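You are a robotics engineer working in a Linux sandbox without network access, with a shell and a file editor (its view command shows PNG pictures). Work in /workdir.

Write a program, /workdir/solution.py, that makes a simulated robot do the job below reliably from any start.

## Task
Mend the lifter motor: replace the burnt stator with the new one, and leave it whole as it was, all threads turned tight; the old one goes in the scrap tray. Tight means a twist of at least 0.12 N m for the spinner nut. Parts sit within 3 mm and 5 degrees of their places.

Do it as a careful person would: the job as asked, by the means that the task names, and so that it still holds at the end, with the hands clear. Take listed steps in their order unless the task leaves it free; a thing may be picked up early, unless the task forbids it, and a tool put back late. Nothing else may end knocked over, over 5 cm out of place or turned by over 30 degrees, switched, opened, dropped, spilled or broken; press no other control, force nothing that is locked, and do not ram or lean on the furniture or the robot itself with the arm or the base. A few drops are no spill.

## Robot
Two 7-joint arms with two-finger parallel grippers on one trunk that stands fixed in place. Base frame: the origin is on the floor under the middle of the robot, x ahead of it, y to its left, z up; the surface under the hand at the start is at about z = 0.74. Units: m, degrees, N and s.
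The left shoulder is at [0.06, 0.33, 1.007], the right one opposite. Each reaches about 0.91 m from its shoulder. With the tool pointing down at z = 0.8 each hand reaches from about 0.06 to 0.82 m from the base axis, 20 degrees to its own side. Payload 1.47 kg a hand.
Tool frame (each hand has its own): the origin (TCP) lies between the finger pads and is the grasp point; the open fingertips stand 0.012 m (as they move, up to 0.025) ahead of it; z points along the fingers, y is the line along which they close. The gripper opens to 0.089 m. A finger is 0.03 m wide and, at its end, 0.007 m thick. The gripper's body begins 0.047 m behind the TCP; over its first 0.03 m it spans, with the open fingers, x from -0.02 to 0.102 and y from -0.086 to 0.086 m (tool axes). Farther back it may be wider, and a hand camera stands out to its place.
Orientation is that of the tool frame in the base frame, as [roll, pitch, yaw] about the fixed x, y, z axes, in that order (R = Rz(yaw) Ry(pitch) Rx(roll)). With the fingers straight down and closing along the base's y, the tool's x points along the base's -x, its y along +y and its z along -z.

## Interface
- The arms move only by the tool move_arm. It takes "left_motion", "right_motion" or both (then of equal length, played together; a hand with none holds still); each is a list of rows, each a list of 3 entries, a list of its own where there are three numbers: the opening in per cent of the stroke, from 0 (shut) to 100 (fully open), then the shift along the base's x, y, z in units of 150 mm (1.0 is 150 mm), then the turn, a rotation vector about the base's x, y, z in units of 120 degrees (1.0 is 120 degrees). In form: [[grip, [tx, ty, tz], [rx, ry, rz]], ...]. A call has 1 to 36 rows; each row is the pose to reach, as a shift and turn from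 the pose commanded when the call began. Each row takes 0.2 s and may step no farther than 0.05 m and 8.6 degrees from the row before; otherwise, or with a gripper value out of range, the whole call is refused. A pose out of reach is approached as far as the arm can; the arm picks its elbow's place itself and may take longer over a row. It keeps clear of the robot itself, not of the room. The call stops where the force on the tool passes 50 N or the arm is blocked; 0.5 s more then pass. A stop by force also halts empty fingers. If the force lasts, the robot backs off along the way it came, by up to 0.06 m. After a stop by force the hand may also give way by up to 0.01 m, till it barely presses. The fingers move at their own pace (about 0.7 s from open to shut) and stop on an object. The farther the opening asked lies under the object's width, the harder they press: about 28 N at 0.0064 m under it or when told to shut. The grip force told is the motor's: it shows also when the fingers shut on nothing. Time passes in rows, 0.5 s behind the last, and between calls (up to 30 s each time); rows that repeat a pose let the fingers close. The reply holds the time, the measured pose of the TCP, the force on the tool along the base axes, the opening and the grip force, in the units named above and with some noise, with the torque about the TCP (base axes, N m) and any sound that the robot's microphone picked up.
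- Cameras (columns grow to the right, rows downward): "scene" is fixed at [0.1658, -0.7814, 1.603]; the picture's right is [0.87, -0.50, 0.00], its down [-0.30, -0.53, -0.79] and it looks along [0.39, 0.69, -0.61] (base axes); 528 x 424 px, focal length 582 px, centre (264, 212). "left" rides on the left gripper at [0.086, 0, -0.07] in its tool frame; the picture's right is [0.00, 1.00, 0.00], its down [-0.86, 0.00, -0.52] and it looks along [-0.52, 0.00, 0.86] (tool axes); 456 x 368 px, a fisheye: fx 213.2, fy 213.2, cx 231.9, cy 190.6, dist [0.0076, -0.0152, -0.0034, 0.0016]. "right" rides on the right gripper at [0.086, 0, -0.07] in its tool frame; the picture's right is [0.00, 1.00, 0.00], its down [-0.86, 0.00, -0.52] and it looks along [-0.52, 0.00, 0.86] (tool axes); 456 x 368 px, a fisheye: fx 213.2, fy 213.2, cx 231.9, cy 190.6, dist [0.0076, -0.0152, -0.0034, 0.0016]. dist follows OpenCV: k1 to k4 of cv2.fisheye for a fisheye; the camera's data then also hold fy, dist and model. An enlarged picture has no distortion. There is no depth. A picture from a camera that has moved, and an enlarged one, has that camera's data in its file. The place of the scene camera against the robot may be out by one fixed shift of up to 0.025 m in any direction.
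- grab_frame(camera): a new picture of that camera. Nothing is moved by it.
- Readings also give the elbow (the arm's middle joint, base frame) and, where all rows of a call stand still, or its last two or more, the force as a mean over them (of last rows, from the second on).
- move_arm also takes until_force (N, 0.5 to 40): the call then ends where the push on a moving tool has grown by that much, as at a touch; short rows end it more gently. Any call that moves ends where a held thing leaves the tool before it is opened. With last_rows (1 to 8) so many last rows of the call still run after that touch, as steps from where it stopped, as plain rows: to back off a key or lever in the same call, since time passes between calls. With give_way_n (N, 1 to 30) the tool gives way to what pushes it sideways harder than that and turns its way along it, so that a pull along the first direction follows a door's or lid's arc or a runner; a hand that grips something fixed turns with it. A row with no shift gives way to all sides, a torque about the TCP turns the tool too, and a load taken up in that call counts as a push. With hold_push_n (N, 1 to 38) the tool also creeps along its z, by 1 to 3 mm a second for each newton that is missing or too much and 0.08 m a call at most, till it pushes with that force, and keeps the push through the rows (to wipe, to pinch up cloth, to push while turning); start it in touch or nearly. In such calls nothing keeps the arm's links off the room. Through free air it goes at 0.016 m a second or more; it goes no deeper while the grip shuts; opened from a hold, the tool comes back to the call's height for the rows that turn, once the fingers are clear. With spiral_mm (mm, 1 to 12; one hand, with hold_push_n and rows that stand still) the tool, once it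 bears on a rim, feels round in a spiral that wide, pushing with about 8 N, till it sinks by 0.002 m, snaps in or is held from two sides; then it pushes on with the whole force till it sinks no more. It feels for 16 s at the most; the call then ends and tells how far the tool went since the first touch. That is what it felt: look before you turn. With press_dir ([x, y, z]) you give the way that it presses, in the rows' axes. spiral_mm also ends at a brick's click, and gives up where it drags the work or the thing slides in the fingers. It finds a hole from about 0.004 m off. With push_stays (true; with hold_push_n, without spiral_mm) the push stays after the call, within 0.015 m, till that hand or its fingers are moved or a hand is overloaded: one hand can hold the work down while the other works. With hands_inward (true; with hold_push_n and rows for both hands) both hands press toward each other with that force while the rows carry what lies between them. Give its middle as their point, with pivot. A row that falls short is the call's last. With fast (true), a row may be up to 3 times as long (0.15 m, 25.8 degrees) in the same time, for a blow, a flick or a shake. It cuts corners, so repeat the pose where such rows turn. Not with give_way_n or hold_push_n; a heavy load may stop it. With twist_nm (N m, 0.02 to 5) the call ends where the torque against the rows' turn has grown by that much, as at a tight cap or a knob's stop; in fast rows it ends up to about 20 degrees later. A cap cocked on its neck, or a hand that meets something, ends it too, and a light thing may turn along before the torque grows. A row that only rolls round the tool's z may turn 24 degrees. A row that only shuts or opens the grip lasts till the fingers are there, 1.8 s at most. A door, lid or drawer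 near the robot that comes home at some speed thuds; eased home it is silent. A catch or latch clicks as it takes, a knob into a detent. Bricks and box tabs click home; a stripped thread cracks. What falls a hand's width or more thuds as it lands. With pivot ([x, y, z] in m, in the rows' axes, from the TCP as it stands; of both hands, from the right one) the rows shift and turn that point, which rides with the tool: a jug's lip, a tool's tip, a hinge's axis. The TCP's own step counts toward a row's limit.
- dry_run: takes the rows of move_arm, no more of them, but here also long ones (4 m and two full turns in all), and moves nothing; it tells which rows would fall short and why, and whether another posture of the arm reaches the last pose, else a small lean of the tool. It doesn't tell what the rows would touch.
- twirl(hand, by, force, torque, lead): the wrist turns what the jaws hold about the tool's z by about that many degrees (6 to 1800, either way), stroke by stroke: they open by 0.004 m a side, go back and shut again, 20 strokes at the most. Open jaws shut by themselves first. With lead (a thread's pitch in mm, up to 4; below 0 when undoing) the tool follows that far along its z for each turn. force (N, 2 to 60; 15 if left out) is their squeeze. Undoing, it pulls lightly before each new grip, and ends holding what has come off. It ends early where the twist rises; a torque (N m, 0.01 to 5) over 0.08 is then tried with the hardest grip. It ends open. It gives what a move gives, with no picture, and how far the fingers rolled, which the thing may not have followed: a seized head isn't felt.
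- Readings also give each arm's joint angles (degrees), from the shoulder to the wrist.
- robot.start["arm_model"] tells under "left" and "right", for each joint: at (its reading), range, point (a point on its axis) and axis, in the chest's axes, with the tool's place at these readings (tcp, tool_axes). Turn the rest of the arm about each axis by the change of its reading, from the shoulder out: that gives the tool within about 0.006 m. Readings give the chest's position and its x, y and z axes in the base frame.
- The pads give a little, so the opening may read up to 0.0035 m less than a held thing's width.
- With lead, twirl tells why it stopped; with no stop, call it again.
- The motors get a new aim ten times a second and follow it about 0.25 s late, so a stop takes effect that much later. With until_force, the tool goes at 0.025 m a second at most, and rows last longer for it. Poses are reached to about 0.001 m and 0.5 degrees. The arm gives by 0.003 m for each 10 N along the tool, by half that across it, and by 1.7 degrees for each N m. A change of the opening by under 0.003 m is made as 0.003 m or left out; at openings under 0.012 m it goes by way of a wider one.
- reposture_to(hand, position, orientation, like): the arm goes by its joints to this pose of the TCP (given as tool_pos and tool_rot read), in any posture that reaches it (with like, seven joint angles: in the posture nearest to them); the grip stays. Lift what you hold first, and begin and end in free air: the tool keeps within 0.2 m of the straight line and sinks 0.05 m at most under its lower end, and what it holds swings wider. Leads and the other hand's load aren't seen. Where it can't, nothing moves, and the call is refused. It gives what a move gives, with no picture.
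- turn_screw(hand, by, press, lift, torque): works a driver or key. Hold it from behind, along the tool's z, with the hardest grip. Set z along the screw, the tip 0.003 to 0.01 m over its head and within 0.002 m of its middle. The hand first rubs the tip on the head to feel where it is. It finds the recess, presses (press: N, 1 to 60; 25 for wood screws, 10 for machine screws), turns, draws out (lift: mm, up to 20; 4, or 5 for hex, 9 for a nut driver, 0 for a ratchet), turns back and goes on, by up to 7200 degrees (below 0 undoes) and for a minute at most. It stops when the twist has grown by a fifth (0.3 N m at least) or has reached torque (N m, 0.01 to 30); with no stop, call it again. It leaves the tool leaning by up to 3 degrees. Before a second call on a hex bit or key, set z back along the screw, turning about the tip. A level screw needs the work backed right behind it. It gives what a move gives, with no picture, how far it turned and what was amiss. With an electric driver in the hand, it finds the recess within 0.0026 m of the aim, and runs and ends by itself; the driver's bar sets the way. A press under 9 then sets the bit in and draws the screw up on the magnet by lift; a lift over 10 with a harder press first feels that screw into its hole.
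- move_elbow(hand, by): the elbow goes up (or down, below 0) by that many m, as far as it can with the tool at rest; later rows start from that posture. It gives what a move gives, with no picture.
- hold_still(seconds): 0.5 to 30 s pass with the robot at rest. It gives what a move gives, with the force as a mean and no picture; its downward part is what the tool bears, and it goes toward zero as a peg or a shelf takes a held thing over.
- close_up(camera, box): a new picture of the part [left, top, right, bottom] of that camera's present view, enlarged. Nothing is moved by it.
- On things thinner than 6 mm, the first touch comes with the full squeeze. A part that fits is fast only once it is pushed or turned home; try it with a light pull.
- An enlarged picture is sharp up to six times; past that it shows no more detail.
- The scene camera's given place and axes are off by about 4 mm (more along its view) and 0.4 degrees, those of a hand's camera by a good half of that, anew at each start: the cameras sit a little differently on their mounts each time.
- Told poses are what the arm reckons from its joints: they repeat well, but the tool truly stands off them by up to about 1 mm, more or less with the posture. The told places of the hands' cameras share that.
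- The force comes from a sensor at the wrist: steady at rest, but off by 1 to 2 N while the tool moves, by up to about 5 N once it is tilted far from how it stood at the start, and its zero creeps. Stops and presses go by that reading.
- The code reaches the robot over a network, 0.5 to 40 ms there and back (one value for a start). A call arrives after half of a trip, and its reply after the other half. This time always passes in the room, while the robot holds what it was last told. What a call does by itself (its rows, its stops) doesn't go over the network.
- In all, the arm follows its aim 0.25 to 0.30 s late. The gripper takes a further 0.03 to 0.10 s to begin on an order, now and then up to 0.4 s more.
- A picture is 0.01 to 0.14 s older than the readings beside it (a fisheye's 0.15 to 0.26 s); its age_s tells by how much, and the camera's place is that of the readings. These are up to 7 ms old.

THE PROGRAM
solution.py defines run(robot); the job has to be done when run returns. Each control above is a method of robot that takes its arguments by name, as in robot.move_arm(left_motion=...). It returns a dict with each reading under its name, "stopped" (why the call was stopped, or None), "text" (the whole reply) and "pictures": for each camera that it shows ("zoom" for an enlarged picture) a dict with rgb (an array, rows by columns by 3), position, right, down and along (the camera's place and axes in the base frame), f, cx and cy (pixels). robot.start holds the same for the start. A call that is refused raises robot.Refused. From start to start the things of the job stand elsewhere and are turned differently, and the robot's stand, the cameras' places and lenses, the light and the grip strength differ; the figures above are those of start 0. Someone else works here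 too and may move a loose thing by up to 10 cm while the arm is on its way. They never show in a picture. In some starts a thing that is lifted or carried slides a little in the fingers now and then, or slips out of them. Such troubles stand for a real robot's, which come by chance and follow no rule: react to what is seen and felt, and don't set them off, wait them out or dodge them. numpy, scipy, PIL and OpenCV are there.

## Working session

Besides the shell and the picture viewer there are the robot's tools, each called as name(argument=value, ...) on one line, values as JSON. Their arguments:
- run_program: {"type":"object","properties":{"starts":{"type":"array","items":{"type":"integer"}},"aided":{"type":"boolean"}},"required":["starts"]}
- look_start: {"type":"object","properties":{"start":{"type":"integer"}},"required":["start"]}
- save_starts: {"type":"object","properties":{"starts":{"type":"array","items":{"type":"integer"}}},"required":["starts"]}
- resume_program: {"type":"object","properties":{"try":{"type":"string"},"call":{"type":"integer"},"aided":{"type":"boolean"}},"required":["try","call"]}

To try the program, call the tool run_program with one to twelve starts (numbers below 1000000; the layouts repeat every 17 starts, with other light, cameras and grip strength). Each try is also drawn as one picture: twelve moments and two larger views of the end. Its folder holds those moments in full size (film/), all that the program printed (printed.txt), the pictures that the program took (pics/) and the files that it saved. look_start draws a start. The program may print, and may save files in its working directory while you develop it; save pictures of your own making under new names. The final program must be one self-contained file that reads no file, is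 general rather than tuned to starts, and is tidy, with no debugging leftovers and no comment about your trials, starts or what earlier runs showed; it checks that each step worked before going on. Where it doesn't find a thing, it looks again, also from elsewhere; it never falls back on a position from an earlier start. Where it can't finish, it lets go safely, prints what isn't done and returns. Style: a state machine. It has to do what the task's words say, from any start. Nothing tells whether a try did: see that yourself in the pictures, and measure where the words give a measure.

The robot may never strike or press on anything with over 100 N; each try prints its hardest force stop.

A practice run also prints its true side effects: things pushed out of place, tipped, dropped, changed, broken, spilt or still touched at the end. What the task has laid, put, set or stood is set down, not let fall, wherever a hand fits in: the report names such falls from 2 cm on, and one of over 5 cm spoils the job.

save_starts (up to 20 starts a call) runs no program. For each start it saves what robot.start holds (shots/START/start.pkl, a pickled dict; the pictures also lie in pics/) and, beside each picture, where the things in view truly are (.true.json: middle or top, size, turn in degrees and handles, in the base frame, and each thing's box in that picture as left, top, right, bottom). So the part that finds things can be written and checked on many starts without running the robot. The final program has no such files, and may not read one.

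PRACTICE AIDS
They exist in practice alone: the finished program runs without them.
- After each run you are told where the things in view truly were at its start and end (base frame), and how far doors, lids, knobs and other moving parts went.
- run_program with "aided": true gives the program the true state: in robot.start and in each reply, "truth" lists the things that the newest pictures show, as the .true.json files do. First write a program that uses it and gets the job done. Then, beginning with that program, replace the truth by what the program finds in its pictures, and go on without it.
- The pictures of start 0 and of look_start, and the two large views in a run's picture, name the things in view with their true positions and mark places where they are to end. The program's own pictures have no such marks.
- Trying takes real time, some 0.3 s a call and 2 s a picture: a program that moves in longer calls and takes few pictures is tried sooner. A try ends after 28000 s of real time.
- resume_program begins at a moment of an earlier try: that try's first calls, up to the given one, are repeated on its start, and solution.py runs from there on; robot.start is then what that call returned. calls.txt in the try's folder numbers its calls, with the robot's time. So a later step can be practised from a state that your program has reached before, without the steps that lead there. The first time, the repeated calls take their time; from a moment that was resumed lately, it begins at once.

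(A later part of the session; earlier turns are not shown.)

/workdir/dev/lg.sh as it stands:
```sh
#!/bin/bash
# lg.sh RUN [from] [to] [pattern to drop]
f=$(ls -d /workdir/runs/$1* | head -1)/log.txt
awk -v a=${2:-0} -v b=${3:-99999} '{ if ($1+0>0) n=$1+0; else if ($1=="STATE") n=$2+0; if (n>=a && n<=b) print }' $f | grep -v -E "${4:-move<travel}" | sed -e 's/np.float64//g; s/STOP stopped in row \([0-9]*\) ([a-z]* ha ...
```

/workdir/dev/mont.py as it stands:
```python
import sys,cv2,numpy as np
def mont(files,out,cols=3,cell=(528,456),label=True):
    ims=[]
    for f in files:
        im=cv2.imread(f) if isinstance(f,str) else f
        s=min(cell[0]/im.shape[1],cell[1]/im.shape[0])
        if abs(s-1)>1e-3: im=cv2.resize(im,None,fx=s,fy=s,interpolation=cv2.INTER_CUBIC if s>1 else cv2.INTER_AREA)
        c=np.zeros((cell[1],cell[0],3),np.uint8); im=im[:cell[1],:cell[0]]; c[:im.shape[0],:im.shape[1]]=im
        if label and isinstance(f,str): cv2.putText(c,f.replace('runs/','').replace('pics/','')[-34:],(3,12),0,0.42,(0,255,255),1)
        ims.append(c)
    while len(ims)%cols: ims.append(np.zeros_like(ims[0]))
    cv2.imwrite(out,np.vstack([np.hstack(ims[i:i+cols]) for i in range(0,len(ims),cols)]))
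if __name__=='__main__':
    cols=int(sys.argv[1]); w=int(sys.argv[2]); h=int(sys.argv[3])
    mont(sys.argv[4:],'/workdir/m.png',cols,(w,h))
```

run_program(starts=[0,9,13,3,5,7,8,10,12,15,16], aided=true)

```text
start 0: the program ran to its end; ended at 545 s after 251 calls; force stops 0; side effects: none; picture: runs/022_start0/film.png
truly, at the start (base frame, m): new stator middle [0.596, -0.175, 0.761], turned 148.0 degrees; lifter propeller middle [0.64, 0.03, 0.808], turned -90.0 degrees; propeller washer middle [0.64, 0.03, 0.816], turned -90.0 degrees; motor bell middle [0.64, 0.03, 0.804], turned -90.0 degrees; spinner nut middle [0.64, 0.03, 0.832], turned -90.0 degrees; scrap tray top [0.704, -0.086, 0.758], turned 122.0 degrees; motor boom middle [0.64, 0.096, 0.774], turned -90.0 degrees; motor repair board middle [0.64, 0.03, 0.755], turned -90.0 degrees
truly, at the end (base frame, m): new stator middle [0.641, 0.03, 0.785], turned -120.0 degrees; lifter propeller middle [0.697, 0.147, 0.764], turned -88.0 degrees; propeller washer middle [0.551, -0.08, 0.757], turned -106.0 degrees; motor bell middle [0.641, 0.03, 0.804], turned -90.0 degrees; spinner nut middle [0.571, -0.019, 0.766], turned -138.0 degrees; burnt stator middle [0.705, -0.086, 0.765], turned -87.0 degrees; scrap tray top [0.704, -0.086, 0.758], turned 122.0 degrees; orange crew t-shirt middle [0.399, -0.55, 0.77], its own corners (two of the hem, then the upper outer ends) [[0.321, -0.529, 0.742], [0.387, -0.579, 0.745], [0.386, -0.636, 0.741], [0.343, -0.461, 0.741]], the middle of its top edge [0.497, -0.575, 0.749], 18% lying open; motor boom middle [0.641, 0.095, 0.774], turned -90.0 degrees; video plug middle [0.453, 0.658, 0.746], turned 90.0 degrees; scrap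 tray middle [0.704, -0.086, 0.766], turned 122.0 degrees; motor repair board middle [0.64, 0.03, 0.755], turned -90.0 degrees
Setback while trying to fit the new stator: the right arm stopped in row 5 (right hand): the held thing left the tool; the commanded pose is now the measured one.
Setback while trying to fit the propeller: the fingers did not get hold of the propeller.
Setback while trying to fit the propeller: no hand has room to take the propeller.
Setback while trying to fit the propeller: no hand has room to take the propeller.
Setback while trying to fit the propeller: no hand has room to take the propeller.
Setback while trying to fit the propeller: no hand has room to take the propeller.
Setback while trying to fit the propeller: no hand has room to take the propeller.
Not done: could not fit the propeller, nor do what follows.

start 9: the program ran to its end; ended at 766 s after 273 calls; force stops 0; side effects: none; picture: runs/022_start9/film.png
truly, at the start (base frame, m): new stator middle [0.689, -0.152, 0.747], turned 95.0 degrees; lifter propeller middle [0.64, 0.08, 0.808], turned -90.0 degrees; propeller washer middle [0.64, 0.08, 0.816], turned -90.0 degrees; motor bell middle [0.64, 0.08, 0.804], turned -90.0 degrees; spinner nut middle [0.64, 0.08, 0.832], turned -90.0 degrees; scrap tray top [0.728, 0.124, 0.758], turned 179.0 degrees; motor boom middle [0.64, 0.146, 0.774], turned -90.0 degrees; motor repair board middle [0.64, 0.08, 0.755], turned -90.0 degrees; scrap tray middle [0.728, 0.124, 0.766], turned 179.0 degrees; orange crew t-shirt middle [0.399, -0.5, 0.77], its own corners (two of the hem, then the upper outer ends) [[0.321, -0.479, 0.742], [0.387, -0.529, 0.745], [0.386, -0.586, 0.741], [0.343, -0.411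, 0.741]], the middle of its top edge [0.497, -0.525, 0.749], 18% lying open
truly, at the end (base frame, m): new stator middle [0.64, 0.081, 0.785], turned 30.0 degrees; lifter propeller middle [0.64, 0.08, 0.808], turned -88.0 degrees; propeller washer middle [0.64, 0.08, 0.816], turned -97.0 degrees; motor bell middle [0.64, 0.08, 0.804], turned -90.0 degrees; spinner nut middle [0.64, 0.08, 0.832], turned -131.0 degrees; burnt stator middle [0.729, 0.124, 0.765], turned -166.0 degrees; scrap tray top [0.728, 0.124, 0.758], turned 179.0 degrees; orange crew t-shirt middle [0.399, -0.5, 0.77], its own corners (two of the hem, then the upper outer ends) [[0.321, -0.479, 0.742], [0.387, -0.529, 0.745], [0.386, -0.586, 0.741], [0.343, -0.411, 0.741]], the middle of its top edge [0.497, -0.525, 0.749], 18% lying open; motor boom middle [0.64, 0.146, 0.774], turned -90.0 degrees; motor repair board middle [0.64, 0.08, 0.755], turned -90.0 degrees; scrap tray middle [0.728, 0.124, 0.766], turned 179.0 degrees; video plug middle [0.453, 0.708, 0.746], turned 90.0 degrees
Setback while trying to fit the new stator: the fingers did not get down beside the new stator.
The motor is mended, and the burnt stator lies in the scrap tray.

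start 13: the program ran to its end; ended at 756 s after 264 calls; force stops 0; side effects: none; picture: runs/022_start13/film.png
truly, at the start (base frame, m): new stator middle [0.682, -0.141, 0.755], turned 50.0 degrees; lifter propeller middle [0.69, 0.08, 0.808], turned -90.0 degrees; propeller washer middle [0.69, 0.08, 0.816], turned -90.0 degrees; motor bell middle [0.69, 0.08, 0.804], turned -90.0 degrees; spinner nut middle [0.69, 0.08, 0.832], turned -90.0 degrees; scrap tray top [0.769, -0.013, 0.758], turned 41.0 degrees; motor boom middle [0.69, 0.146, 0.774], turned -90.0 degrees; motor repair board middle [0.69, 0.08, 0.755], turned -90.0 degrees
truly, at the end (base frame, m): new stator middle [0.69, 0.081, 0.785], turned 179.0 degrees; lifter propeller middle [0.691, 0.081, 0.808], turned -89.0 degrees; propeller washer middle [0.691, 0.08, 0.816], turned -81.0 degrees; motor bell middle [0.69, 0.08, 0.804], turned -90.0 degrees; spinner nut middle [0.69, 0.08, 0.832], turned 9.0 degrees; burnt stator middle [0.771, -0.013, 0.765], turned -109.0 degrees; scrap tray top [0.769, -0.013, 0.758], turned 41.0 degrees; orange crew t-shirt middle [0.449, -0.5, 0.77], its own corners (two of the hem, then the upper outer ends) [[0.371, -0.479, 0.742], [0.437, -0.529, 0.745], [0.436, -0.586, 0.741], [0.393, -0.411, 0.741]], the middle of its top edge [0.547, -0.525, 0.749], 18% lying open; motor boom middle [0.69, 0.146, 0.774], turned -90.0 degrees; motor repair board middle [0.69, 0.08, 0.755], turned -90.0 degrees; video plug middle [0.503, 0.708, 0.746], turned 90.0 degrees
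The motor is mended, and the burnt stator lies in the scrap tray.

start 3: the program ran to its end; ended at 783 s after 293 calls; force stops 0; side effects: none; picture: runs/022_start3/film.png
truly, at the start (base frame, m): new stator middle [0.682, -0.035, 0.761], turned -144.0 degrees; lifter propeller middle [0.69, 0.08, 0.808], turned -90.0 degrees; propeller washer middle [0.69, 0.08, 0.816], turned -90.0 degrees; motor bell middle [0.69, 0.08, 0.804], turned -90.0 degrees; spinner nut middle [0.69, 0.08, 0.832], turned -90.0 degrees; scrap tray top [0.773, -0.114, 0.758], turned 12.0 degrees; scrap tray middle [0.773, -0.114, 0.766], turned 12.0 degrees; motor repair board middle [0.69, 0.08, 0.755], turned -90.0 degrees
truly, at the end (base frame, m): new stator middle [0.69, 0.08, 0.785], turned -151.0 degrees; lifter propeller middle [0.69, 0.079, 0.808], turned -89.0 degrees; propeller washer middle [0.69, 0.08, 0.816], turned 173.0 degrees; motor bell middle [0.69, 0.08, 0.804], turned -90.0 degrees; spinner nut middle [0.69, 0.08, 0.832], turned -87.0 degrees; burnt stator middle [0.774, -0.113, 0.765], turned -38.0 degrees; scrap tray top [0.773, -0.114, 0.758], turned 12.0 degrees; orange crew t-shirt middle [0.449, -0.5, 0.77], its own corners (two of the hem, then the upper outer ends) [[0.371, -0.479, 0.742], [0.437, -0.529, 0.745], [0.436, -0.586, 0.741], [0.393, -0.411, 0.741]], the middle of its top edge [0.547, -0.525, 0.749], 18% lying open; motor boom middle [0.69, 0.146, 0.774], turned -90.0 degrees; motor repair board middle [0.69, 0.08, 0.755], turned -90.0 degrees; video plug middle [0.503, 0.708, 0.746], turned 90.0 degrees
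Setback while trying to fit the washer: the left arm stopped in row 4 (left hand): the held thing left the tool; the commanded pose is now the measured one.
Setback while trying to fit the spinner nut: the left arm stopped in row 6 (left hand): the held thing left the tool; the commanded pose is now the measured one.
The motor is mended, and the burnt stator lies in the scrap tray.

start 5: the program ran to its end; ended at 747 s after 268 calls; force stops 0; side effects: none; picture: runs/022_start5/film.png
truly, at the start (base frame, m): new stator middle [0.776, 0.071, 0.761], turned 101.0 degrees; lifter propeller middle [0.69, 0.08, 0.808], turned -90.0 degrees; propeller washer middle [0.69, 0.08, 0.816], turned -90.0 degrees; motor bell middle [0.69, 0.08, 0.804], turned -90.0 degrees; spinner nut middle [0.69, 0.08, 0.832], turned -90.0 degrees; scrap tray top [0.727, -0.155, 0.753], turned -16.0 degrees; motor boom middle [0.69, 0.146, 0.774], turned -90.0 degrees; orange crew t-shirt middle [0.449, -0.5, 0.77], its own corners (two of the hem, then the upper outer ends) [[0.371, -0.479, 0.742], [0.437, -0.529, 0.745], [0.436, -0.586, 0.741], [0.393, -0.411, 0.741]], the middle of its top edge [0.547, -0.525, 0.749], 18% lying open; scrap tray middle [0.727, -0.156, 0.761], turned -16.0 degrees; motor repair board middle [0.69, 0.08, 0.755], turned -90.0 degrees
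truly, at the end (base frame, m): new stator middle [0.691, 0.081, 0.785], turned 92.0 degrees; lifter propeller middle [0.691, 0.081, 0.808], turned -89.0 degrees; propeller washer middle [0.691, 0.081, 0.816], turned -84.0 degrees; motor bell middle [0.69, 0.081, 0.804], turned -90.0 degrees; spinner nut middle [0.69, 0.081, 0.832], turned -85.0 degrees; burnt stator middle [0.728, -0.158, 0.76], turned -45.0 degrees; scrap tray top [0.727, -0.157, 0.753], turned -15.0 degrees; orange crew t-shirt middle [0.449, -0.5, 0.77], its own corners (two of the hem, then the upper outer ends) [[0.371, -0.479, 0.742], [0.437, -0.529, 0.745], [0.436, -0.586, 0.741], [0.393, -0.411, 0.741]], the middle of its top edge [0.547, -0.525, 0.749], 18% lying open; motor boom middle [0.69, 0.146, 0.774], turned -90.0 degrees; scrap tray middle [0.727, -0.158, 0.761], turned -15.0 degrees; video plug middle [0.503, 0.708, 0.746], turned 90.0 degrees; motor repair board middle [0.69, 0.08, 0.755], turned -90.0 degrees
The motor is mended, and the burnt stator lies in the scrap tray.

start 7: the program ran to its end; ended at 748 s after 260 calls; force stops 0; side effects: none; picture: runs/022_start7/film.png
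truly, at the start (base frame, m): new stator middle [0.745, -0.095, 0.761], turned -43.0 degrees; lifter propeller middle [0.69, 0.08, 0.808], turned -90.0 degrees; propeller washer middle [0.69, 0.08, 0.816], turned -90.0 degrees; motor bell middle [0.69, 0.08, 0.804], turned -90.0 degrees; spinner nut middle [0.69, 0.08, 0.832], turned -90.0 degrees; scrap tray top [0.784, 0.05, 0.758], turned 30.0 degrees; motor boom middle [0.69, 0.145, 0.774], turned -90.0 degrees; motor repair board middle [0.69, 0.08, 0.755], turned -90.0 degrees
truly, at the end (base frame, m): new stator middle [0.691, 0.08, 0.785], turned -31.0 degrees; lifter propeller middle [0.69, 0.08, 0.808], turned -90.0 degrees; propeller washer middle [0.691, 0.08, 0.816], turned -83.0 degrees; motor bell middle [0.691, 0.08, 0.804], turned -90.0 degrees; spinner nut middle [0.691, 0.08, 0.832], turned 12.0 degrees; burnt stator middle [0.784, 0.05, 0.765], turned -120.0 degrees; scrap tray top [0.784, 0.05, 0.758], turned 30.0 degrees; orange crew t-shirt middle [0.448, -0.5, 0.77], its own corners (two of the hem, then the upper outer ends) [[0.371, -0.479, 0.742], [0.437, -0.529, 0.745], [0.436, -0.586, 0.741], [0.393, -0.411, 0.741]], the middle of its top edge [0.547, -0.525, 0.749], 18% lying open; motor boom middle [0.69, 0.146, 0.774], turned -90.0 degrees; motor repair board middle [0.69, 0.08, 0.755], turned -90.0 degrees; video plug middle [0.504, 0.708, 0.746], turned 90.0 degrees
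The motor is mended, and the burnt stator lies in the scrap tray.

start 8: the program ran to its end; ended at 843 s after 317 calls; force stops 0; side effects: none; picture: runs/022_start8/film.png
truly, at the start (base frame, m): new stator middle [0.605, 0.034, 0.761], turned -66.0 degrees; lifter propeller middle [0.64, 0.18, 0.808], turned -90.0 degrees; propeller washer middle [0.64, 0.18, 0.816], turned -90.0 degrees; motor bell middle [0.64, 0.18, 0.804], turned -90.0 degrees; spinner nut middle [0.64, 0.18, 0.832], turned -90.0 degrees; burnt stator middle [0.64, 0.18, 0.785], turned -90.0 degrees; scrap tray top [0.713, 0.096, 0.758], turned 170.0 degrees; motor boom middle [0.64, 0.246, 0.774], turned -90.0 degrees; orange crew t-shirt middle [0.398, -0.4, 0.77], its own corners (two of the hem, then the upper outer ends) [[0.321, -0.379, 0.742], [0.387, -0.429, 0.745], [0.386, -0.486, 0.741], [0.343, -0.311, 0.741]], the middle of its top edge [0.497, -0.425, 0.749], 18% lying open; motor repair board middle [0.64, 0.18, 0.755], turned -90.0 degrees
truly, at the end (base frame, m): new stator middle [0.641, 0.18, 0.785], turned -60.0 degrees; lifter propeller middle [0.64, 0.179, 0.808], turned -89.0 degrees; propeller washer middle [0.64, 0.179, 0.816], turned -99.0 degrees; motor bell middle [0.64, 0.18, 0.804], turned 150.0 degrees; spinner nut middle [0.64, 0.18, 0.832], turned 170.0 degrees; burnt stator middle [0.714, 0.096, 0.765], turned -174.0 degrees; scrap tray top [0.714, 0.096, 0.758], turned 170.0 degrees; orange crew t-shirt middle [0.398, -0.4, 0.77], its own corners (two of the hem, then the upper outer ends) [[0.321, -0.379, 0.742], [0.387, -0.429, 0.745], [0.386, -0.486, 0.741], [0.343, -0.311, 0.741]], the middle of its top edge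 [0.497, -0.425, 0.749], 18% lying open; motor boom middle [0.64, 0.245, 0.774], turned -90.0 degrees; motor repair board middle [0.641, 0.18, 0.755], turned -90.0 degrees; scrap tray middle [0.714, 0.096, 0.766], turned 170.0 degrees
Setback while trying to unscrew the spinner nut: the motor came up with the spinner nut.
Setback while trying to fit the bell: the left arm stopped in row 5 (left hand): the held thing left the tool; the commanded pose is now the measured one.
Setback while trying to fit the bell: the bell sits badly in the fingers.
Setback while trying to fit the bell: the bell is no longer where it was.
The motor is mended, and the burnt stator lies in the scrap tray.

start 10: the program ran to its end; ended at 735 s after 265 calls; force stops 0; side effects: none; picture: runs/022_start10/film.png
truly, at the start (base frame, m): new stator middle [0.664, -0.051, 0.761], turned 103.0 degrees; lifter propeller middle [0.69, 0.08, 0.808], turned -90.0 degrees; propeller washer middle [0.69, 0.08, 0.816], turned -90.0 degrees; motor bell middle [0.69, 0.08, 0.804], turned -90.0 degrees; spinner nut middle [0.69, 0.08, 0.832], turned -90.0 degrees; scrap tray top [0.781, 0.115, 0.758], turned -143.0 degrees; motor repair board middle [0.69, 0.08, 0.755], turned -90.0 degrees; motor boom middle [0.69, 0.146, 0.774], turned -90.0 degrees
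truly, at the end (base frame, m): new stator middle [0.69, 0.08, 0.785], turned 120.0 degrees; lifter propeller middle [0.691, 0.08, 0.808], turned -90.0 degrees; propeller washer middle [0.69, 0.08, 0.816], turned -82.0 degrees; motor bell middle [0.69, 0.08, 0.804], turned -90.0 degrees; spinner nut middle [0.69, 0.08, 0.832], turned -113.0 degrees; burnt stator middle [0.782, 0.115, 0.765], turned -112.0 degrees; scrap tray top [0.782, 0.115, 0.758], turned -143.0 degrees; orange crew t-shirt middle [0.448, -0.5, 0.77], its own corners (two of the hem, then the upper outer ends) [[0.371, -0.479, 0.742], [0.437, -0.529, 0.745], [0.436, -0.586, 0.741], [0.393, -0.411, 0.741]], the middle of its top edge [0.547, -0.525, 0.749], 18% lying open; motor boom middle [0.69, 0.145, 0.774], turned -90.0 degrees; motor repair board middle [0.69, 0.08, 0.755], turned -90.0 degrees; video plug middle [0.504, 0.708, 0.746], turned 90.0 degrees
The motor is mended, and the burnt stator lies in the scrap tray.

start 12: the program ran to its end; ended at 715 s after 351 calls; force stops 0; side effects: none; picture: runs/022_start12/film.png
truly, at the start (base frame, m): new stator middle [0.737, 0.085, 0.761], turned 35.0 degrees; lifter propeller middle [0.64, 0.13, 0.808], turned -90.0 degrees; propeller washer middle [0.64, 0.13, 0.816], turned -90.0 degrees; motor bell middle [0.64, 0.13, 0.804], turned -90.0 degrees; spinner nut middle [0.64, 0.13, 0.832], turned -90.0 degrees; scrap tray top [0.644, -0.098, 0.754], turned -176.0 degrees; scrap tray middle [0.644, -0.1, 0.761], turned -176.0 degrees; motor repair board middle [0.64, 0.13, 0.755], turned -90.0 degrees
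truly, at the end (base frame, m): new stator middle [0.641, 0.13, 0.785], turned 61.0 degrees; lifter propeller middle [0.642, 0.13, 0.808], turned -90.0 degrees; propeller washer middle [0.642, 0.13, 0.816], turned -81.0 degrees; motor bell middle [0.641, 0.13, 0.804], turned -90.0 degrees; spinner nut middle [0.576, 0.078, 0.764], turned -34.0 degrees; burnt stator middle [0.643, -0.104, 0.759], turned 138.0 degrees; scrap tray top [0.644, -0.1, 0.753], turned -178.0 degrees; orange crew t-shirt middle [0.398, -0.45, 0.77], its own corners (two of the hem, then the upper outer ends) [[0.321, -0.429, 0.742], [0.387, -0.479, 0.745], [0.386, -0.536, 0.741], [0.343, -0.361, 0.741]], the middle of its top edge [0.497, -0.475, 0.749], 18% lying open; motor boom middle [0.641, 0.195, 0.774], turned -90.0 degrees; motor repair board middle [0.64, 0.13, 0.755], turned -90.0 degrees; scrap tray middle [0.644, -0.102, 0.761], turned -178.0 degrees
Setback while trying to fit the new stator: the left arm stopped in row 5 (left hand): the held thing left the tool; the commanded pose is now the measured one.
Setback while trying to fit the new stator: it does not slide on.
Setback while trying to fit the spinner nut: the left arm stopped in row 6 (left hand): the held thing left the tool; the commanded pose is now the measured one.
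Setback while trying to fit the spinner nut: the spinner nut is no longer where it was.
Setback while trying to fit the spinner nut: the spinner nut is no longer where it was.
Setback while trying to fit the spinner nut: the spinner nut is no longer where it was.
Setback while trying to fit the spinner nut: the spinner nut is no longer where it was.
Setback while trying to fit the spinner nut: the spinner nut is no longer where it was.
Not done: could not fit the spinner nut, nor do what follows.

start 15: the program ran to its end; ended at 748 s after 271 calls; force stops 0; side effects: none; picture: runs/022_start15/film.png
truly, at the start (base frame, m): new stator middle [0.596, -0.008, 0.761], turned -161.0 degrees; lifter propeller middle [0.64, 0.08, 0.808], turned -90.0 degrees; motor bell middle [0.64, 0.08, 0.804], turned -90.0 degrees; spinner nut middle [0.64, 0.08, 0.832], turned -90.0 degrees; scrap tray top [0.598, -0.117, 0.758], turned 8.0 degrees; scrap tray middle [0.598, -0.117, 0.766], turned 8.0 degrees; motor boom middle [0.64, 0.146, 0.774], turned -90.0 degrees
truly, at the end (base frame, m): new stator middle [0.64, 0.081, 0.785], turned -121.0 degrees; lifter propeller middle [0.641, 0.081, 0.808], turned -91.0 degrees; propeller washer middle [0.641, 0.08, 0.816], turned -81.0 degrees; motor bell middle [0.64, 0.081, 0.804], turned -91.0 degrees; spinner nut middle [0.64, 0.081, 0.832], turned -113.0 degrees; burnt stator middle [0.6, -0.117, 0.765], turned -142.0 degrees; scrap tray top [0.598, -0.117, 0.758], turned 8.0 degrees; orange crew t-shirt middle [0.399, -0.5, 0.77], its own corners (two of the hem, then the upper outer ends) [[0.321, -0.479, 0.742], [0.387, -0.529, 0.745], [0.386, -0.586, 0.741], [0.343, -0.411, 0.741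]], the middle of its top edge [0.497, -0.525, 0.749], 18% lying open; motor boom middle [0.64, 0.146, 0.774], turned -90.0 degrees; scrap tray middle [0.598, -0.117, 0.766], turned 8.0 degrees; motor repair board middle [0.64, 0.08, 0.755], turned -90.0 degrees; video plug middle [0.453, 0.708, 0.746], turned 90.0 degrees
The motor is mended, and the burnt stator lies in the scrap tray.

start 16: the program ran to its end; ended at 726 s after 263 calls; force stops 0; side effects: none; picture: runs/022_start16/film.png
truly, at the start (base frame, m): new stator middle [0.641, 0.005, 0.761], turned -170.0 degrees; lifter propeller middle [0.64, 0.13, 0.808], turned -90.0 degrees; propeller washer middle [0.64, 0.13, 0.816], turned -90.0 degrees; motor bell middle [0.64, 0.13, 0.804], turned -90.0 degrees; spinner nut middle [0.64, 0.13, 0.832], turned -90.0 degrees; scrap tray top [0.734, -0.065, 0.758], turned -19.0 degrees; scrap tray middle [0.734, -0.065, 0.766], turned -19.0 degrees; motor repair board middle [0.64, 0.13, 0.755], turned -90.0 degrees; motor boom middle [0.64, 0.196, 0.774], turned -90.0 degrees; orange crew t-shirt middle [0.399, -0.45, 0.77], its own corners (two of the hem, then the upper outer ends) [[0.321, -0.429, 0.742], [0.387, -0.479, 0.745], [0.386, -0.536, 0.741], [0.343, -0.361, 0.741]], the middle of its top edge [0.497, -0.475, 0.749], 18% lying open
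truly, at the end (base frame, m): new stator middle [0.641, 0.131, 0.785], turned -179.0 degrees; lifter propeller middle [0.64, 0.131, 0.808], turned -89.0 degrees; propeller washer middle [0.64, 0.131, 0.816], turned -83.0 degrees; motor bell middle [0.64, 0.131, 0.804], turned -91.0 degrees; spinner nut middle [0.64, 0.131, 0.832], turned -69.0 degrees; burnt stator middle [0.735, -0.064, 0.765], turned -49.0 degrees; scrap tray top [0.734, -0.065, 0.758], turned -19.0 degrees; orange crew t-shirt middle [0.399, -0.45, 0.77], its own corners (two of the hem, then the upper outer ends) [[0.321, -0.429, 0.742], [0.387, -0.479, 0.745], [0.386, -0.536, 0.741], [0.343, -0.361, 0.741]], the middle of its top edge [0.497, -0.475, 0.749], 18% lying open; motor boom middle [0.64, 0.196, 0.774], turned -90.0 degrees; motor repair board middle [0.641, 0.13, 0.755], turned -90.0 degrees
The motor is mended, and the burnt stator lies in the scrap tray.
```

```bash
cd /workdir; grep -E "STATE|PRINT|FOUND|PLAN" runs/022_start0/log.txt | cut -c1-170; W=230 dev/lg.sh 022_start0 205 240
```

```text
STATE 0 SURVEY scrap tray t 0.0
  FOUND scrap tray [ 0.7038 -0.0844  0.7558] tilt 0 was None
  FOUND new stator [ 0.5966 -0.1756  0.7519] tilt 0 was None
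STATE 27 UNSCREW spinner nut t 36.1
  PLAN spinner nut (np.float64(29.1), 'left', 'head', -30, 'lean', 0, 'off', 0, 'turn', np.float64(0.0))
  PLAN spinner nut (np.float64(29.1), 'left', 'head', -30, 'lean', 0, 'off', 0, 'turn', np.float64(0.0))
  PLAN spinner nut (np.float64(29.1), 'left', 'head', -30, 'lean', 0, 'off', 0, 'turn', np.float64(0.0))
STATE 58 LIFT_OFF washer t 222.5
  PLAN washer (np.float64(22.6), 'left', 'head', -30, 'lean', 0, 'off', 0, 'turn', np.float64(0.0))
STATE 72 LIFT_OFF propeller t 253.8
  PLAN propeller (np.float64(40.5), 'left', 'head', 268, 'lean', 0, 'off', 0, 'turn', np.float64(0.0))
STATE 88 PULL_OFF bell t 284.9
  PLAN bell (np.float64(64.8), 'right', 'head', 30, 'lean', 45, 'off', -17, 'turn', np.float64(0.0))
STATE 114 SCRAP burnt stator t 342.4
  PLAN burnt stator (np.float64(14.4), 'right', 'head', 30, 'lean', 0, 'off', 0, 'turn', np.float64(-120.0))
STATE 133 FIT new stator t 381.5
  FOUND propeller [0.6944 0.1472 0.7537] tilt 0 was [ -3. -67.   1.]
  PLAN new stator (np.float64(3.8), 'right', 'head', 13, 'lean', 0, 'off', 0, 'turn', np.float64(-150.0))
PRINT Setback while trying to fit the new stator: the right arm stopped in row 5 (right hand): the held thing left the tool; the commanded pose is now the measured one.
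STATE 149 FIT new stator t 406.4
  FOUND new stator [ 0.6025 -0.2334  0.7373] tilt 0 was None
  PLAN new stator (np.float64(3.3), 'right', 'head', 6, 'lean', 0, 'off', 0, 'turn', np.float64(-150.0))
STATE 177 FIT bell t 447.6
  PLAN bell (np.float64(19.0), 'left', 'head', -15, 'lean', 0, 'off', 0, 'turn', np.float64(0.0))
STATE 197 SNAP bell t 480.9
STATE 203 FIT propeller t 493.0
  PLAN propeller None
  PLAN propeller (np.float64(141.0), 'left', 'head', -89, 'lean', 0, 'off', -40, 'turn', np.float64(0.0))
PRINT Setback while trying to fit the propeller: the fingers did not get hold of the propeller.
STATE 218 FIT propeller t 514.9
  FOUND propeller [0.6953 0.16   0.756 ] tilt 38 was [ -2. -15.  -1.]
  PLAN propeller None
  PLAN propeller None
PRINT Setback while trying to fit the propeller: no hand has room to take the propeller.
STATE 242 FIT propeller t 540.5
  PLAN propeller None
  PLAN propeller None
PRINT Setback while trying to fit the propeller: no hand has room to take the propeller.
STATE 244 FIT propeller t 540.5
  PLAN propeller None
  PLAN propeller None
PRINT Setback while trying to fit the propeller: no hand has room to take the propeller.
STATE 246 FIT propeller t 540.5
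  PLAN propeller None
  PLAN propeller None
PRINT Setback while trying to fit the propeller: no hand has room to take the propeller.
STATE 248 FIT propeller t 540.5
  PLAN propeller None
  PLAN propeller None
PRINT Setback while trying to fit the propeller: no hand has room to take the propeller.
PRINT Not done: could not fit the propeller, nor do what follows.
 PLAN propeller None
 PLAN propeller ((141.0), 'left', 'head', -89, 'lean', 0, 'off', -40, 'turn', (0.0))
 209 FIT sight propeller 0.87 [0.6932 0.1458 0.7551] tilt 0.7 yaw 90.8 moved [-1.1 -1.4 1.4] err [ 0.2 -0.2 1.1] tt 0 yaw -88.0
 211 move<reach<take L 4 [0.6937, 0.1061, 0.8711] [-179.8, 0.1, -89.3] J7 -70.3 F [0.34, -0.03, -0.68] g 0.0276 
 212 feel<lower<reach L 18 [0.6939, 0.1054, 0.8122] [-179.8, 0.1, -89.3] J7 -70.2 F [0.25, 0.04, -0.35] g 0.0276 {'uf': 6} 
 213 FIT sight propeller 0.83 [0.6932 0.1456 0.7551] tilt 0.7 yaw 90.8 moved [ 0.1 0.1 -0.2] err [ 0.2 -0.4 1.1] tt 0 yaw -88.0
 215 feel<reach<take L 16 [0.6939, 0.1052, 0.7818] [-179.8, 0.1, -89.3] J7 -70.1 F [0.4, -0.32, -0.68] g 0.0276 {'uf': 4} 
 216 grip<grasp<take L 4 [0.6995, 0.1047, 0.7926] [-178.6, 0.0, -89.3] J7 -70.0 F [2.73, -0.43, 6.69] g 0.0023 
PRINT Setback while trying to fit the propeller: the fingers did not get hold of the propeller.
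 217 move<recover<_run_code L 5 [0.6937, 0.1049, 0.8606] [-179.8, 0.1, -89.3] J7 -70.6 F [0.17, 0.07, -0.38] g 0.0021 
 218 move<recover<_run_code L 4 [0.6992, 0.1046, 0.8711] [-178.5, -0.1, -89.3] J7 -70.6 F [0.44, -0.1, -0.57] g 0.0021 
STATE 218 FIT propeller t 514.9
 222 FIT sight propeller 0.42 [0.6934 0.1545 0.7563] tilt 33.4 yaw 92.0 moved [-6.2 -4.2 1.2] err [-0.9 6.9 -3.5] tt 69 yaw -88.0
 229 FIT sight propeller 0.45 [0.6989 0.1596 0.7556] tilt 35.5 yaw 91.4 moved [ 0.2 -5.7 0.5] err [ 2.3 9.8 -4.4] tt 69 yaw -88.0
 232 FIT sight propeller 0.25 [ 0.2256 -0.0852 0.7556] tilt 16.7 yaw 86.4 moved [13.6 9.2 0.5] err [-472.4 -233.1 -3.7] tt 69 yaw -88.0
 239 FIT sight propeller 0.58 [0.6953 0.16 0.756 ] tilt 38.0 yaw 89.4 moved [ -2.8 -14.1 0.9] err [ 0.2 10.5 -4. ] tt 69 yaw -88.0
 FOUND propeller [0.6953 0.16 0.756 ] tilt 38 was [ -2. -15. -1.]
 PLAN propeller None
```

```bash
cd /workdir && grep -E "STATE|PRINT|FOUND|PLAN" runs/022_start12/log.txt | cut -c1-170
```

```text
STATE 0 SURVEY scrap tray t 0.0
  FOUND scrap tray [ 0.6451 -0.0948  0.7527] tilt 16 was None
  FOUND new stator [0.7397 0.0853 0.754 ] tilt 0 was None
STATE 26 UNSCREW spinner nut t 35.0
  PLAN spinner nut (np.float64(29.2), 'left', 'head', -15, 'lean', 0, 'off', 0, 'turn', np.float64(0.0))
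  PLAN spinner nut (np.float64(29.2), 'left', 'head', -15, 'lean', 0, 'off', 0, 'turn', np.float64(0.0))
  PLAN spinner nut (np.float64(29.2), 'left', 'head', -15, 'lean', 0, 'off', 0, 'turn', np.float64(0.0))
STATE 56 LIFT_OFF washer t 226.9
  PLAN washer (np.float64(22.7), 'left', 'head', -15, 'lean', 0, 'off', 0, 'turn', np.float64(0.0))
STATE 71 LIFT_OFF propeller t 259.6
  PLAN propeller (np.float64(41.3), 'left', 'head', 269, 'lean', 0, 'off', 0, 'turn', np.float64(0.0))
STATE 87 PULL_OFF bell t 290.9
  PLAN bell (np.float64(65.3), 'right', 'head', 45, 'lean', 45, 'off', -17, 'turn', np.float64(0.0))
STATE 113 SCRAP burnt stator t 349.3
  PLAN burnt stator (np.float64(24.0), 'right', 'head', 45, 'lean', 15, 'off', -6, 'turn', np.float64(45.0))
STATE 132 FIT new stator t 389.1
  PLAN new stator (np.float64(11.5), 'left', 'head', -40, 'lean', 15, 'off', -6, 'turn', np.float64(60.0))
PRINT Setback while trying to fit the new stator: the left arm stopped in row 5 (left hand): the held thing left the tool; the commanded pose is now the measured one.
STATE 144 FIT new stator t 410.9
  FOUND new stator [0.7414 0.0898 0.7536] tilt 0 was None
  PLAN new stator (np.float64(11.4), 'left', 'head', -39, 'lean', 15, 'off', -6, 'turn', np.float64(60.0))
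PRINT Setback while trying to fit the new stator: it does not slide on.
STATE 190 FIT new stator t 495.7
  FOUND new stator [0.5628 0.2802 0.753 ] tilt 0 was [-2.  0.  2.]
  PLAN new stator (np.float64(3.5), 'left', 'head', 0, 'lean', 0, 'off', 0, 'turn', np.float64(150.0))
STATE 229 FIT bell t 541.8
  FOUND propeller [0.6915 0.1801 0.7561] tilt 0 was [-2.  0. -2.]
  PLAN bell (np.float64(19.1), 'left', 'head', -30, 'lean', 0, 'off', 0, 'turn', np.float64(0.0))
STATE 253 SNAP bell t 573.2
STATE 259 FIT propeller t 584.7
  PLAN propeller (np.float64(24.5), 'left', 'head', 270, 'lean', 0, 'off', 0, 'turn', np.float64(0.0))
STATE 283 FIT washer t 622.1
  PLAN washer (np.float64(11.7), 'left', 'head', -30, 'lean', 0, 'off', 0, 'turn', np.float64(0.0))
STATE 302 FIT spinner nut t 655.3
  PLAN spinner nut (np.float64(8.6), 'left', 'head', -30, 'lean', 0, 'off', 0, 'turn', np.float64(120.0))
PRINT Setback while trying to fit the spinner nut: the left arm stopped in row 6 (left hand): the held thing left the tool; the commanded pose is now the measured one.
STATE 313 FIT spinner nut t 673.5
  FOUND spinner nut [0.5771 0.0724 0.7548] tilt 17 was None
  PLAN spinner nut (np.float64(28.3), 'left', 'head', -63, 'lean', 0, 'off', 0, 'turn', np.float64(60.0))
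PRINT Setback while trying to fit the spinner nut: the spinner nut is no longer where it was.
STATE 324 FIT spinner nut t 686.7
  FOUND spinner nut [0.5792 0.0793 0.7525] tilt 0 was None
  PLAN spinner nut (np.float64(7.3), 'left', 'head', -16, 'lean', 0, 'off', 0, 'turn', np.float64(45.0))
PRINT Setback while trying to fit the spinner nut: the spinner nut is no longer where it was.
STATE 330 FIT spinner nut t 691.8
  FOUND spinner nut [0.5781 0.0759 0.7506] tilt 0 was None
  PLAN spinner nut (np.float64(7.6), 'left', 'head', -10, 'lean', 0, 'off', 0, 'turn', np.float64(45.0))
PRINT Setback while trying to fit the spinner nut: the spinner nut is no longer where it was.
STATE 336 FIT spinner nut t 696.5
  FOUND spinner nut [0.5803 0.0767 0.7538] tilt 14 was None
  PLAN spinner nut (np.float64(24.5), 'left', 'head', 5, 'lean', 0, 'off', 0, 'turn', np.float64(30.0))
PRINT Setback while trying to fit the spinner nut: the spinner nut is no longer where it was.
STATE 342 FIT spinner nut t 701.4
  FOUND spinner nut [0.5781 0.0733 0.7549] tilt 21 was None
  PLAN spinner nut None
  PLAN spinner nut (np.float64(11.6), 'right', 'head', 82, 'lean', 15, 'off', -6, 'turn', np.float64(0.0))
PRINT Setback while trying to fit the spinner nut: the spinner nut is no longer where it was.
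PRINT Not done: could not fit the spinner nut, nor do what follows.
```

```bash
cd /workdir && python dev/mont.py 4 400 400 runs/022_start0/fit_209.jpg runs/022_start0/fit_213.jpg runs/022_start0/fit_222.jpg runs/022_start0/fit_239.jpg runs/022_start12/fit_31[5-9].jpg runs/022_start12/fit_32[0-9].jpg; ls runs/022_start0/pics | tail -30 | tr '\n' ' '; W=230 dev/lg.sh 022_start12 132 192;  W=230 dev/lg.sh 022_start12 302 325
```

```text
259_zoom.json 259_zoom.png 260_zoom.json 260_zoom.png 264_zoom.json 264_zoom.png 267_zoom.json 267_zoom.png 268_zoom.json 268_zoom.png 269_zoom.json 269_zoom.png 271_zoom.json 271_zoom.png 272_zoom.json 272_zoom.png 273_zoom.json 273_zoom.png 274_zoom.json 274_zoom.png 275_zoom.json 275_zoom.png 276_zoom.json 276_zoom.png 277_zoom.json 277_zoom.png 278_zoom.json 278_zoom.png 279_zoom.json 279_zoom.png  132 move<set_down<scrap R 5 [0.6439, -0.105, 0.8432] [-179.2, 0.3, -86.7] J7 99.5 F [0.26, -0.43, 0.16] g 0.0448 
STATE 132 FIT new stator t 389.1
 PLAN new stator ((11.5), 'left', 'head', -40, 'lean', 15, 'off', -6, 'turn', (60.0))
 137 FIT sight new stator 0.86 [0.7382 0.0857 0.7533] tilt 0.1 yaw 34.6 moved [-1.5 0.5 -0.8] err [ 1.2 0.8 -0.7] tt 0 yaw 35.0
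 138 move<reach<take L 4 [0.7363, 0.0877, 0.8426] [-179.6, -15.0, -40.4] J7 -34.2 F [-0.19, -0.31, -0.22] g 0.0448 
 139 feel<lower<reach L 11 [0.7364, 0.0874, 0.8137] [-179.6, -15.0, -40.4] J7 -34.9 F [0.11, -0.06, -0.09] g 0.0448 {'uf': 6} 
 140 FIT sight new stator 0.87 [0.738 0.0859 0.7539] tilt 0.3 yaw 34.6 moved [-0.2 0.2 0.7] err [ 1. 1. -0.1] tt 0 yaw 35.0
 141 move<reach<take L 4 [0.7364, 0.0878, 0.8143] [-179.6, -15.0, -40.9] J7 -35.4 F [-0.08, 0.03, -0.03] g 0.0448 
 142 feel<reach<take L 15 [0.7364, 0.0877, 0.7845] [-179.6, -15.0, -40.9] J7 -36.1 F [-0.19, -0.01, 0.15] g 0.0448 {'uf': 4} 
 143 grip<grasp<take L 4 [0.7363, 0.0877, 0.7846] [-179.6, -15.0, -40.9] J7 -36.2 F [-0.47, -0.19, 0.46] g 0.0336 
 144 move<lift<take L 5 [0.7363, 0.0878, 0.8432] [-179.6, -15.0, -40.9] J7 -34.3 F [-0.2, -0.03, 0.13] g 0.0 STOP stopped in row 5 (left hand): the held thing left the tool; the commanded pose is now the measured one 
PRINT Setback while trying to fit the new stator: the left arm stopped in row 5 (left hand): the held thing left the tool; the commanded pose is now the measured one.
STATE 144 FIT new stator t 410.9
 148 FIT sight new stator 0.93 [0.7417 0.0898 0.7533] tilt 0.7 yaw 45.0 moved [-3. 1. -0.2] err [ 3.6 -0.2 -0.7] tt 0 yaw 36.0
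 FOUND new stator [0.7414 0.0898 0.7536] tilt 0 was None
 PLAN new stator ((11.4), 'left', 'head', -39, 'lean', 15, 'off', -6, 'turn', (60.0))
 150 FIT sight new stator 0.86 [0.7391 0.0906 0.7534] tilt 0.3 yaw 36.4 moved [-2.3 0.9 -0.3] err [ 1. 0.7 -0.6] tt 0 yaw 36.0
 151 move<reach<take L 4 [0.7373, 0.0926, 0.8425] [-179.7, -15.1, -38.8] J7 -32.5 F [0.09, -0.2, -0.36] g 0.0451 
 152 feel<lower<reach L 11 [0.737, 0.0918, 0.8142] [-179.7, -15.1, -38.8] J7 -34.1 F [0.01, -0.2, -0.18] g 0.0451 {'uf': 6} 
 153 FIT sight new stator 0.89 [0.7392 0.0903 0.7541] tilt 0.3 yaw 36.4 moved [ 0.3 -0.4 0.8] err [1.2 0.3 0.1] tt 0 yaw 36.0
 154 move<reach<take L 4 [0.737, 0.0919, 0.8142] [-179.7, -15.1, -38.8] J7 -34.1 F [-0.05, -0.31, -0.15] g 0.0451 
 155 feel<reach<take L 15 [0.737, 0.0921, 0.7849] [-179.7, -15.1, -38.8] J7 -34.8 F [0.09, -0.42, 0.19] g 0.0451 {'uf': 4} 
 156 grip<grasp<take L 4 [0.7369, 0.092, 0.7848] [-179.7, -15.1, -39.0] J7 -35.0 F [0.06, -0.36, 0.23] g 0.0336 
 157 move<lift<take L 5 [0.7371, 0.0918, 0.8432] [-179.7, -15.1, -39.0] J7 -33.1 F [-0.25, -0.42, -0.44] g 0.0336 
 158 FIT measure_hold new stator 0.78 [0.7392 0.0901 0.8123] tilt 0.4 yaw 36.1 moved [-0. -0.2 -0.1] err [1.2 1.1 0.3] tt 0 yaw 37.0
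 HOLD new stator shift [0.2 0.2 0. ] turn 0.0
 160 FIT measure_motor post 1.00 [0.6411 0.1304 0.7782] tilt 0.2 yaw 0.0 moved [0.9 0.8 0.7] 
 161 move<slide_on<fit L 5 [0.6389, 0.1311, 0.8431] [-179.7, -15.1, -14.6] J7 -9.1 F [0.05, -0.36, -0.47] g 0.0336 
 162 FIT measure_hold new stator 0.81 [0.6415 0.1306 0.8126] tilt 0.3 yaw 60.5 moved [ 0.1 0.2 -0.1] err [0.5 0.6 0.6] tt 0 yaw 61.0
 HOLD new stator shift [ 0.1 -0.2 0. ] turn 0.0
 163 move<slide_on<fit L 4 [0.6381, 0.1314, 0.8291] [-179.7, -15.1, -14.6] J7 -9.8 F [-0.07, -0.4, -0.63] g 0.0336 
 164 feel<slide_on<fit L 30 [0.6393, 0.1307, 0.8139] [-179.8, -15.5, -14.7] J7 -10.8 F [0.0, -0.1, 1.1] g 0.0336 {'uf': 7} TOUCH19
 165 move<slide_on<fit L 4 [0.6387, 0.1307, 0.8282] [-179.7, -15.0, -14.7] J7 -9.7 F [-0.08, -0.26, -0.32] g 0.0336 
 166 move<slide_on<fit L 4 [0.6397, 0.1306, 0.8291] [-179.7, -15.0, -14.7] J7 -9.6 F [-0.01, -0.09, -0.63] g 0.0336 
 167 feel<slide_on<fit L 30 [0.6401, 0.1308, 0.814] [-179.8, -15.3, -14.6] J7 -10.6 F [-0.6, 0.3, 1.2] g 0.0336 {'uf': 7} TOUCH18
 168 move<slide_on<fit L 4 [0.6397, 0.1311, 0.8289] [-179.8, -15.2, -14.7] J7 -9.7 F [-0.49, -0.17, -0.26] g 0.0336 
 169 move<slide_on<fit L 4 [0.6378, 0.1308, 0.8292] [-179.8, -15.3, -14.7] J7 -9.6 F [0.23, -0.34, -0.27] g 0.0336 
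 170 feel<slide_on<fit L 30 [0.6382, 0.1309, 0.814] [-179.8, -14.9, -14.7] J7 -10.1 F [0.1, -0.5, 1.2] g 0.0336 {'uf': 7} TOUCH18
 171 move<slide_on<fit L 4 [0.637, 0.1314, 0.8283] [-179.8, -14.9, -14.7] J7 -9.3 F [0.12, 0.09, -1.0] g 0.0336 
 172 move<slide_on<fit L 4 [0.6386, 0.1317, 0.828] [-179.8, -14.9, -14.7] J7 -9.4 F [-0.11, -0.59, -0.41] g 0.0336 
 173 feel<slide_on<fit L 30 [0.6394, 0.1319, 0.8142] [-179.8, -14.9, -14.7] J7 -10.1 F [-0.7, -0.4, 1.0] g 0.0336 {'uf': 7} TOUCH18
 174 move<slide_on<fit L 4 [0.639, 0.132, 0.8283] [-179.8, -14.8, -14.7] J7 -9.2 F [-0.36, -0.29, -0.39] g 0.0336 
 175 move<slide_on<fit L 4 [0.6386, 0.1302, 0.8283] [-179.6, -14.9, -14.7] J7 -8.8 F [0.15, 0.87, -0.14] g 0.0336 
 176 feel<slide_on<fit L 30 [0.6386, 0.13, 0.8136] [-179.6, -15.3, -14.7] J7 -9.4 F [-0.3, 1.0, 1.2] g 0.0336 {'uf': 7} TOUCH18
 177 move<slide_on<fit L 4 [0.6382, 0.1299, 0.8283] [-179.5, -15.0, -14.6] J7 -8.2 F [0.34, 0.25, -0.17] g 0.0336 
 178 move<slide_on<fit L 4 [0.6404, 0.13, 0.8293] [-179.5, -15.0, -14.6] J7 -8.3 F [-0.29, -0.2, -0.29] g 0.0336 
 179 feel<slide_on<fit L 30 [0.6401, 0.1306, 0.814] [-179.5, -15.0, -14.6] J7 -9.0 F [-0.6, -0.3, 0.7] g 0.0336 {'uf': 7} TOUCH18
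 180 move<slide_on<fit L 4 [0.6405, 0.1303, 0.8286] [-179.5, -14.9, -14.6] J7 -8.2 F [-0.49, -0.28, -0.42] g 0.0336 
 181 move<slide_on<fit L 4 [0.6367, 0.1308, 0.829] [-179.6, -15.2, -14.6] J7 -8.2 F [0.93, -1.11, 0.84] g 0.0336 
 182 feel<slide_on<fit L 30 [0.6378, 0.1316, 0.8139] [-179.7, -15.3, -14.5] J7 -9.1 F [2.8, -1.8, 1.5] g 0.0336 {'uf': 7} TOUCH19
 183 move<slide_on<fit L 4 [0.6358, 0.1322, 0.828] [-179.6, -15.1, -14.5] J7 -8.1 F [0.73, -1.07, -0.55] g 0.0336 
PRINT Setback while trying to fit the new stator: it does not slide on.
 184 move<recover<_run_code L 4 [0.636, 0.1322, 0.8425] [-179.6, -15.1, -14.5] J7 -7.3 F [-0.38, -0.27, -0.44] g 0.0336 
 186 feel<lower<set_down L 13 [0.5582, 0.2805, 0.8067] [-179.5, -15.0, -0.3] J7 -6.9 F [-0.25, -0.26, -0.57] g 0.0336 {'uf': 6} 
 187 FIT measure_hold new stator 0.76 [0.5605 0.2807 0.7712] tilt 0.6 yaw 74.8 moved [-0.4 -0.1 -4.9] err [0.5 0.7 0.2] tt 1 yaw 75.0
 HOLD new stator shift [-1.6 0.1 4.6] turn 0.3
 188 feel<set_down<park L 22 [0.5585, 0.2804, 0.7899] [-179.5, -15.0, -0.3] J7 -9.4 F [-0.2, -0.1, 0.3] g 0.0336 {'uf': 3} TOUCH14
 189 grip<release<set_down L 4 [0.5585, 0.2804, 0.7899] [-179.5, -15.0, -0.3] J7 -9.5 F [-0.44, -0.2, 0.19] g 0.0448 
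 190 move<set_down<park L 5 [0.5583, 0.2811, 0.8426] [-179.6, -15.2, 0.2] J7 -0.4 F [-0.6, -0.13, 0.09] g 0.0448 
STATE 190 FIT new stator t 495.7
 302 move<fit<_run_code L 4 [0.6422, 0.1307, 0.8707] [-179.8, 0.1, -15.1] J7 -8.7 F [-0.55, -0.24, 0.33] g 0.0315 
STATE 302 FIT spinner nut t 655.3
 PLAN spinner nut ((8.6), 'left', 'head', -30, 'lean', 0, 'off', 0, 'turn', (120.0))
 306 FIT sight spinner nut 0.97 [0.5725 0.0696 0.7557] tilt 0.9 yaw 105.1 moved [ 1.5 -0.6 1.2] err [2.3 0.6 2.2] tt 0 yaw -69.0
 307 move<reach<take L 4 [0.5724, 0.069, 0.8704] [179.9, -0.1, -30.1] J7 -15.8 F [-0.27, -0.24, 0.08] g 0.0301 
 308 feel<lower<reach L 18 [0.5726, 0.0701, 0.8139] [179.9, -0.1, -30.1] J7 -17.8 F [-0.23, -0.09, -0.02] g 0.0301 {'uf': 6} 
 309 FIT sight spinner nut 0.91 [0.5715 0.0693 0.7554] tilt 0.3 yaw 105.1 moved [-1. -0.2 -0.7] err [1.5 0.2 1.9] tt 0 yaw -69.0
 310 move<reach<take L 4 [0.5712, 0.0694, 0.813] [179.9, -0.1, -30.1] J7 -17.7 F [-0.33, -0.19, 0.19] g 0.0301 
 311 feel<reach<take L 15 [0.571, 0.0692, 0.7836] [179.9, -0.1, -30.1] J7 -18.7 F [-0.21, -0.23, 0.14] g 0.0301 {'uf': 4} 
 312 grip<grasp<take L 4 [0.571, 0.0692, 0.7836] [179.9, -0.1, -30.1] J7 -18.7 F [-0.24, -0.16, 0.13] g 0.0196 
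 313 move<lift<take L 6 [0.5712, 0.0695, 0.8706] [-179.6, 0.2, -30.0] J7 -15.3 F [-0.55, -0.13, 0.33] g 0.0 STOP stopped in row 6 (left hand): the held thing left the tool; the commanded pose is now the measured one 
PRINT Setback while trying to fit the spinner nut: the left arm stopped in row 6 (left hand): the held thing left the tool; the commanded pose is now the measured one.
STATE 313 FIT spinner nut t 673.5
 317 FIT sight spinner nut 0.57 [0.5803 0.0766 0.7524] tilt 15.6 yaw 45.2 moved [ 2.4 -3.3 -2.3] err [ 1.1 -2.3 0.5] tt 90 yaw -34.0
 321 FIT sight spinner nut 0.57 [0.5771 0.0724 0.7548] tilt 17.2 yaw 11.9 moved [-1.2 -4.3 0.1] err [-0.9 -2.4 2.8] tt 90 yaw -34.0
 FOUND spinner nut [0.5771 0.0724 0.7548] tilt 17 was None
 PLAN spinner nut ((28.3), 'left', 'head', -63, 'lean', 0, 'off', 0, 'turn', (60.0))
 324 FIT sight spinner nut 0.39 [0.5829 0.0777 0.7582] tilt 16.8 yaw 11.8 moved [5.8 5.3 3.4] err [5.1 2.9 6.2] tt 90 yaw -34.0
PRINT Setback while trying to fit the spinner nut: the spinner nut is no longer where it was.
STATE 324 FIT spinner nut t 686.7
```

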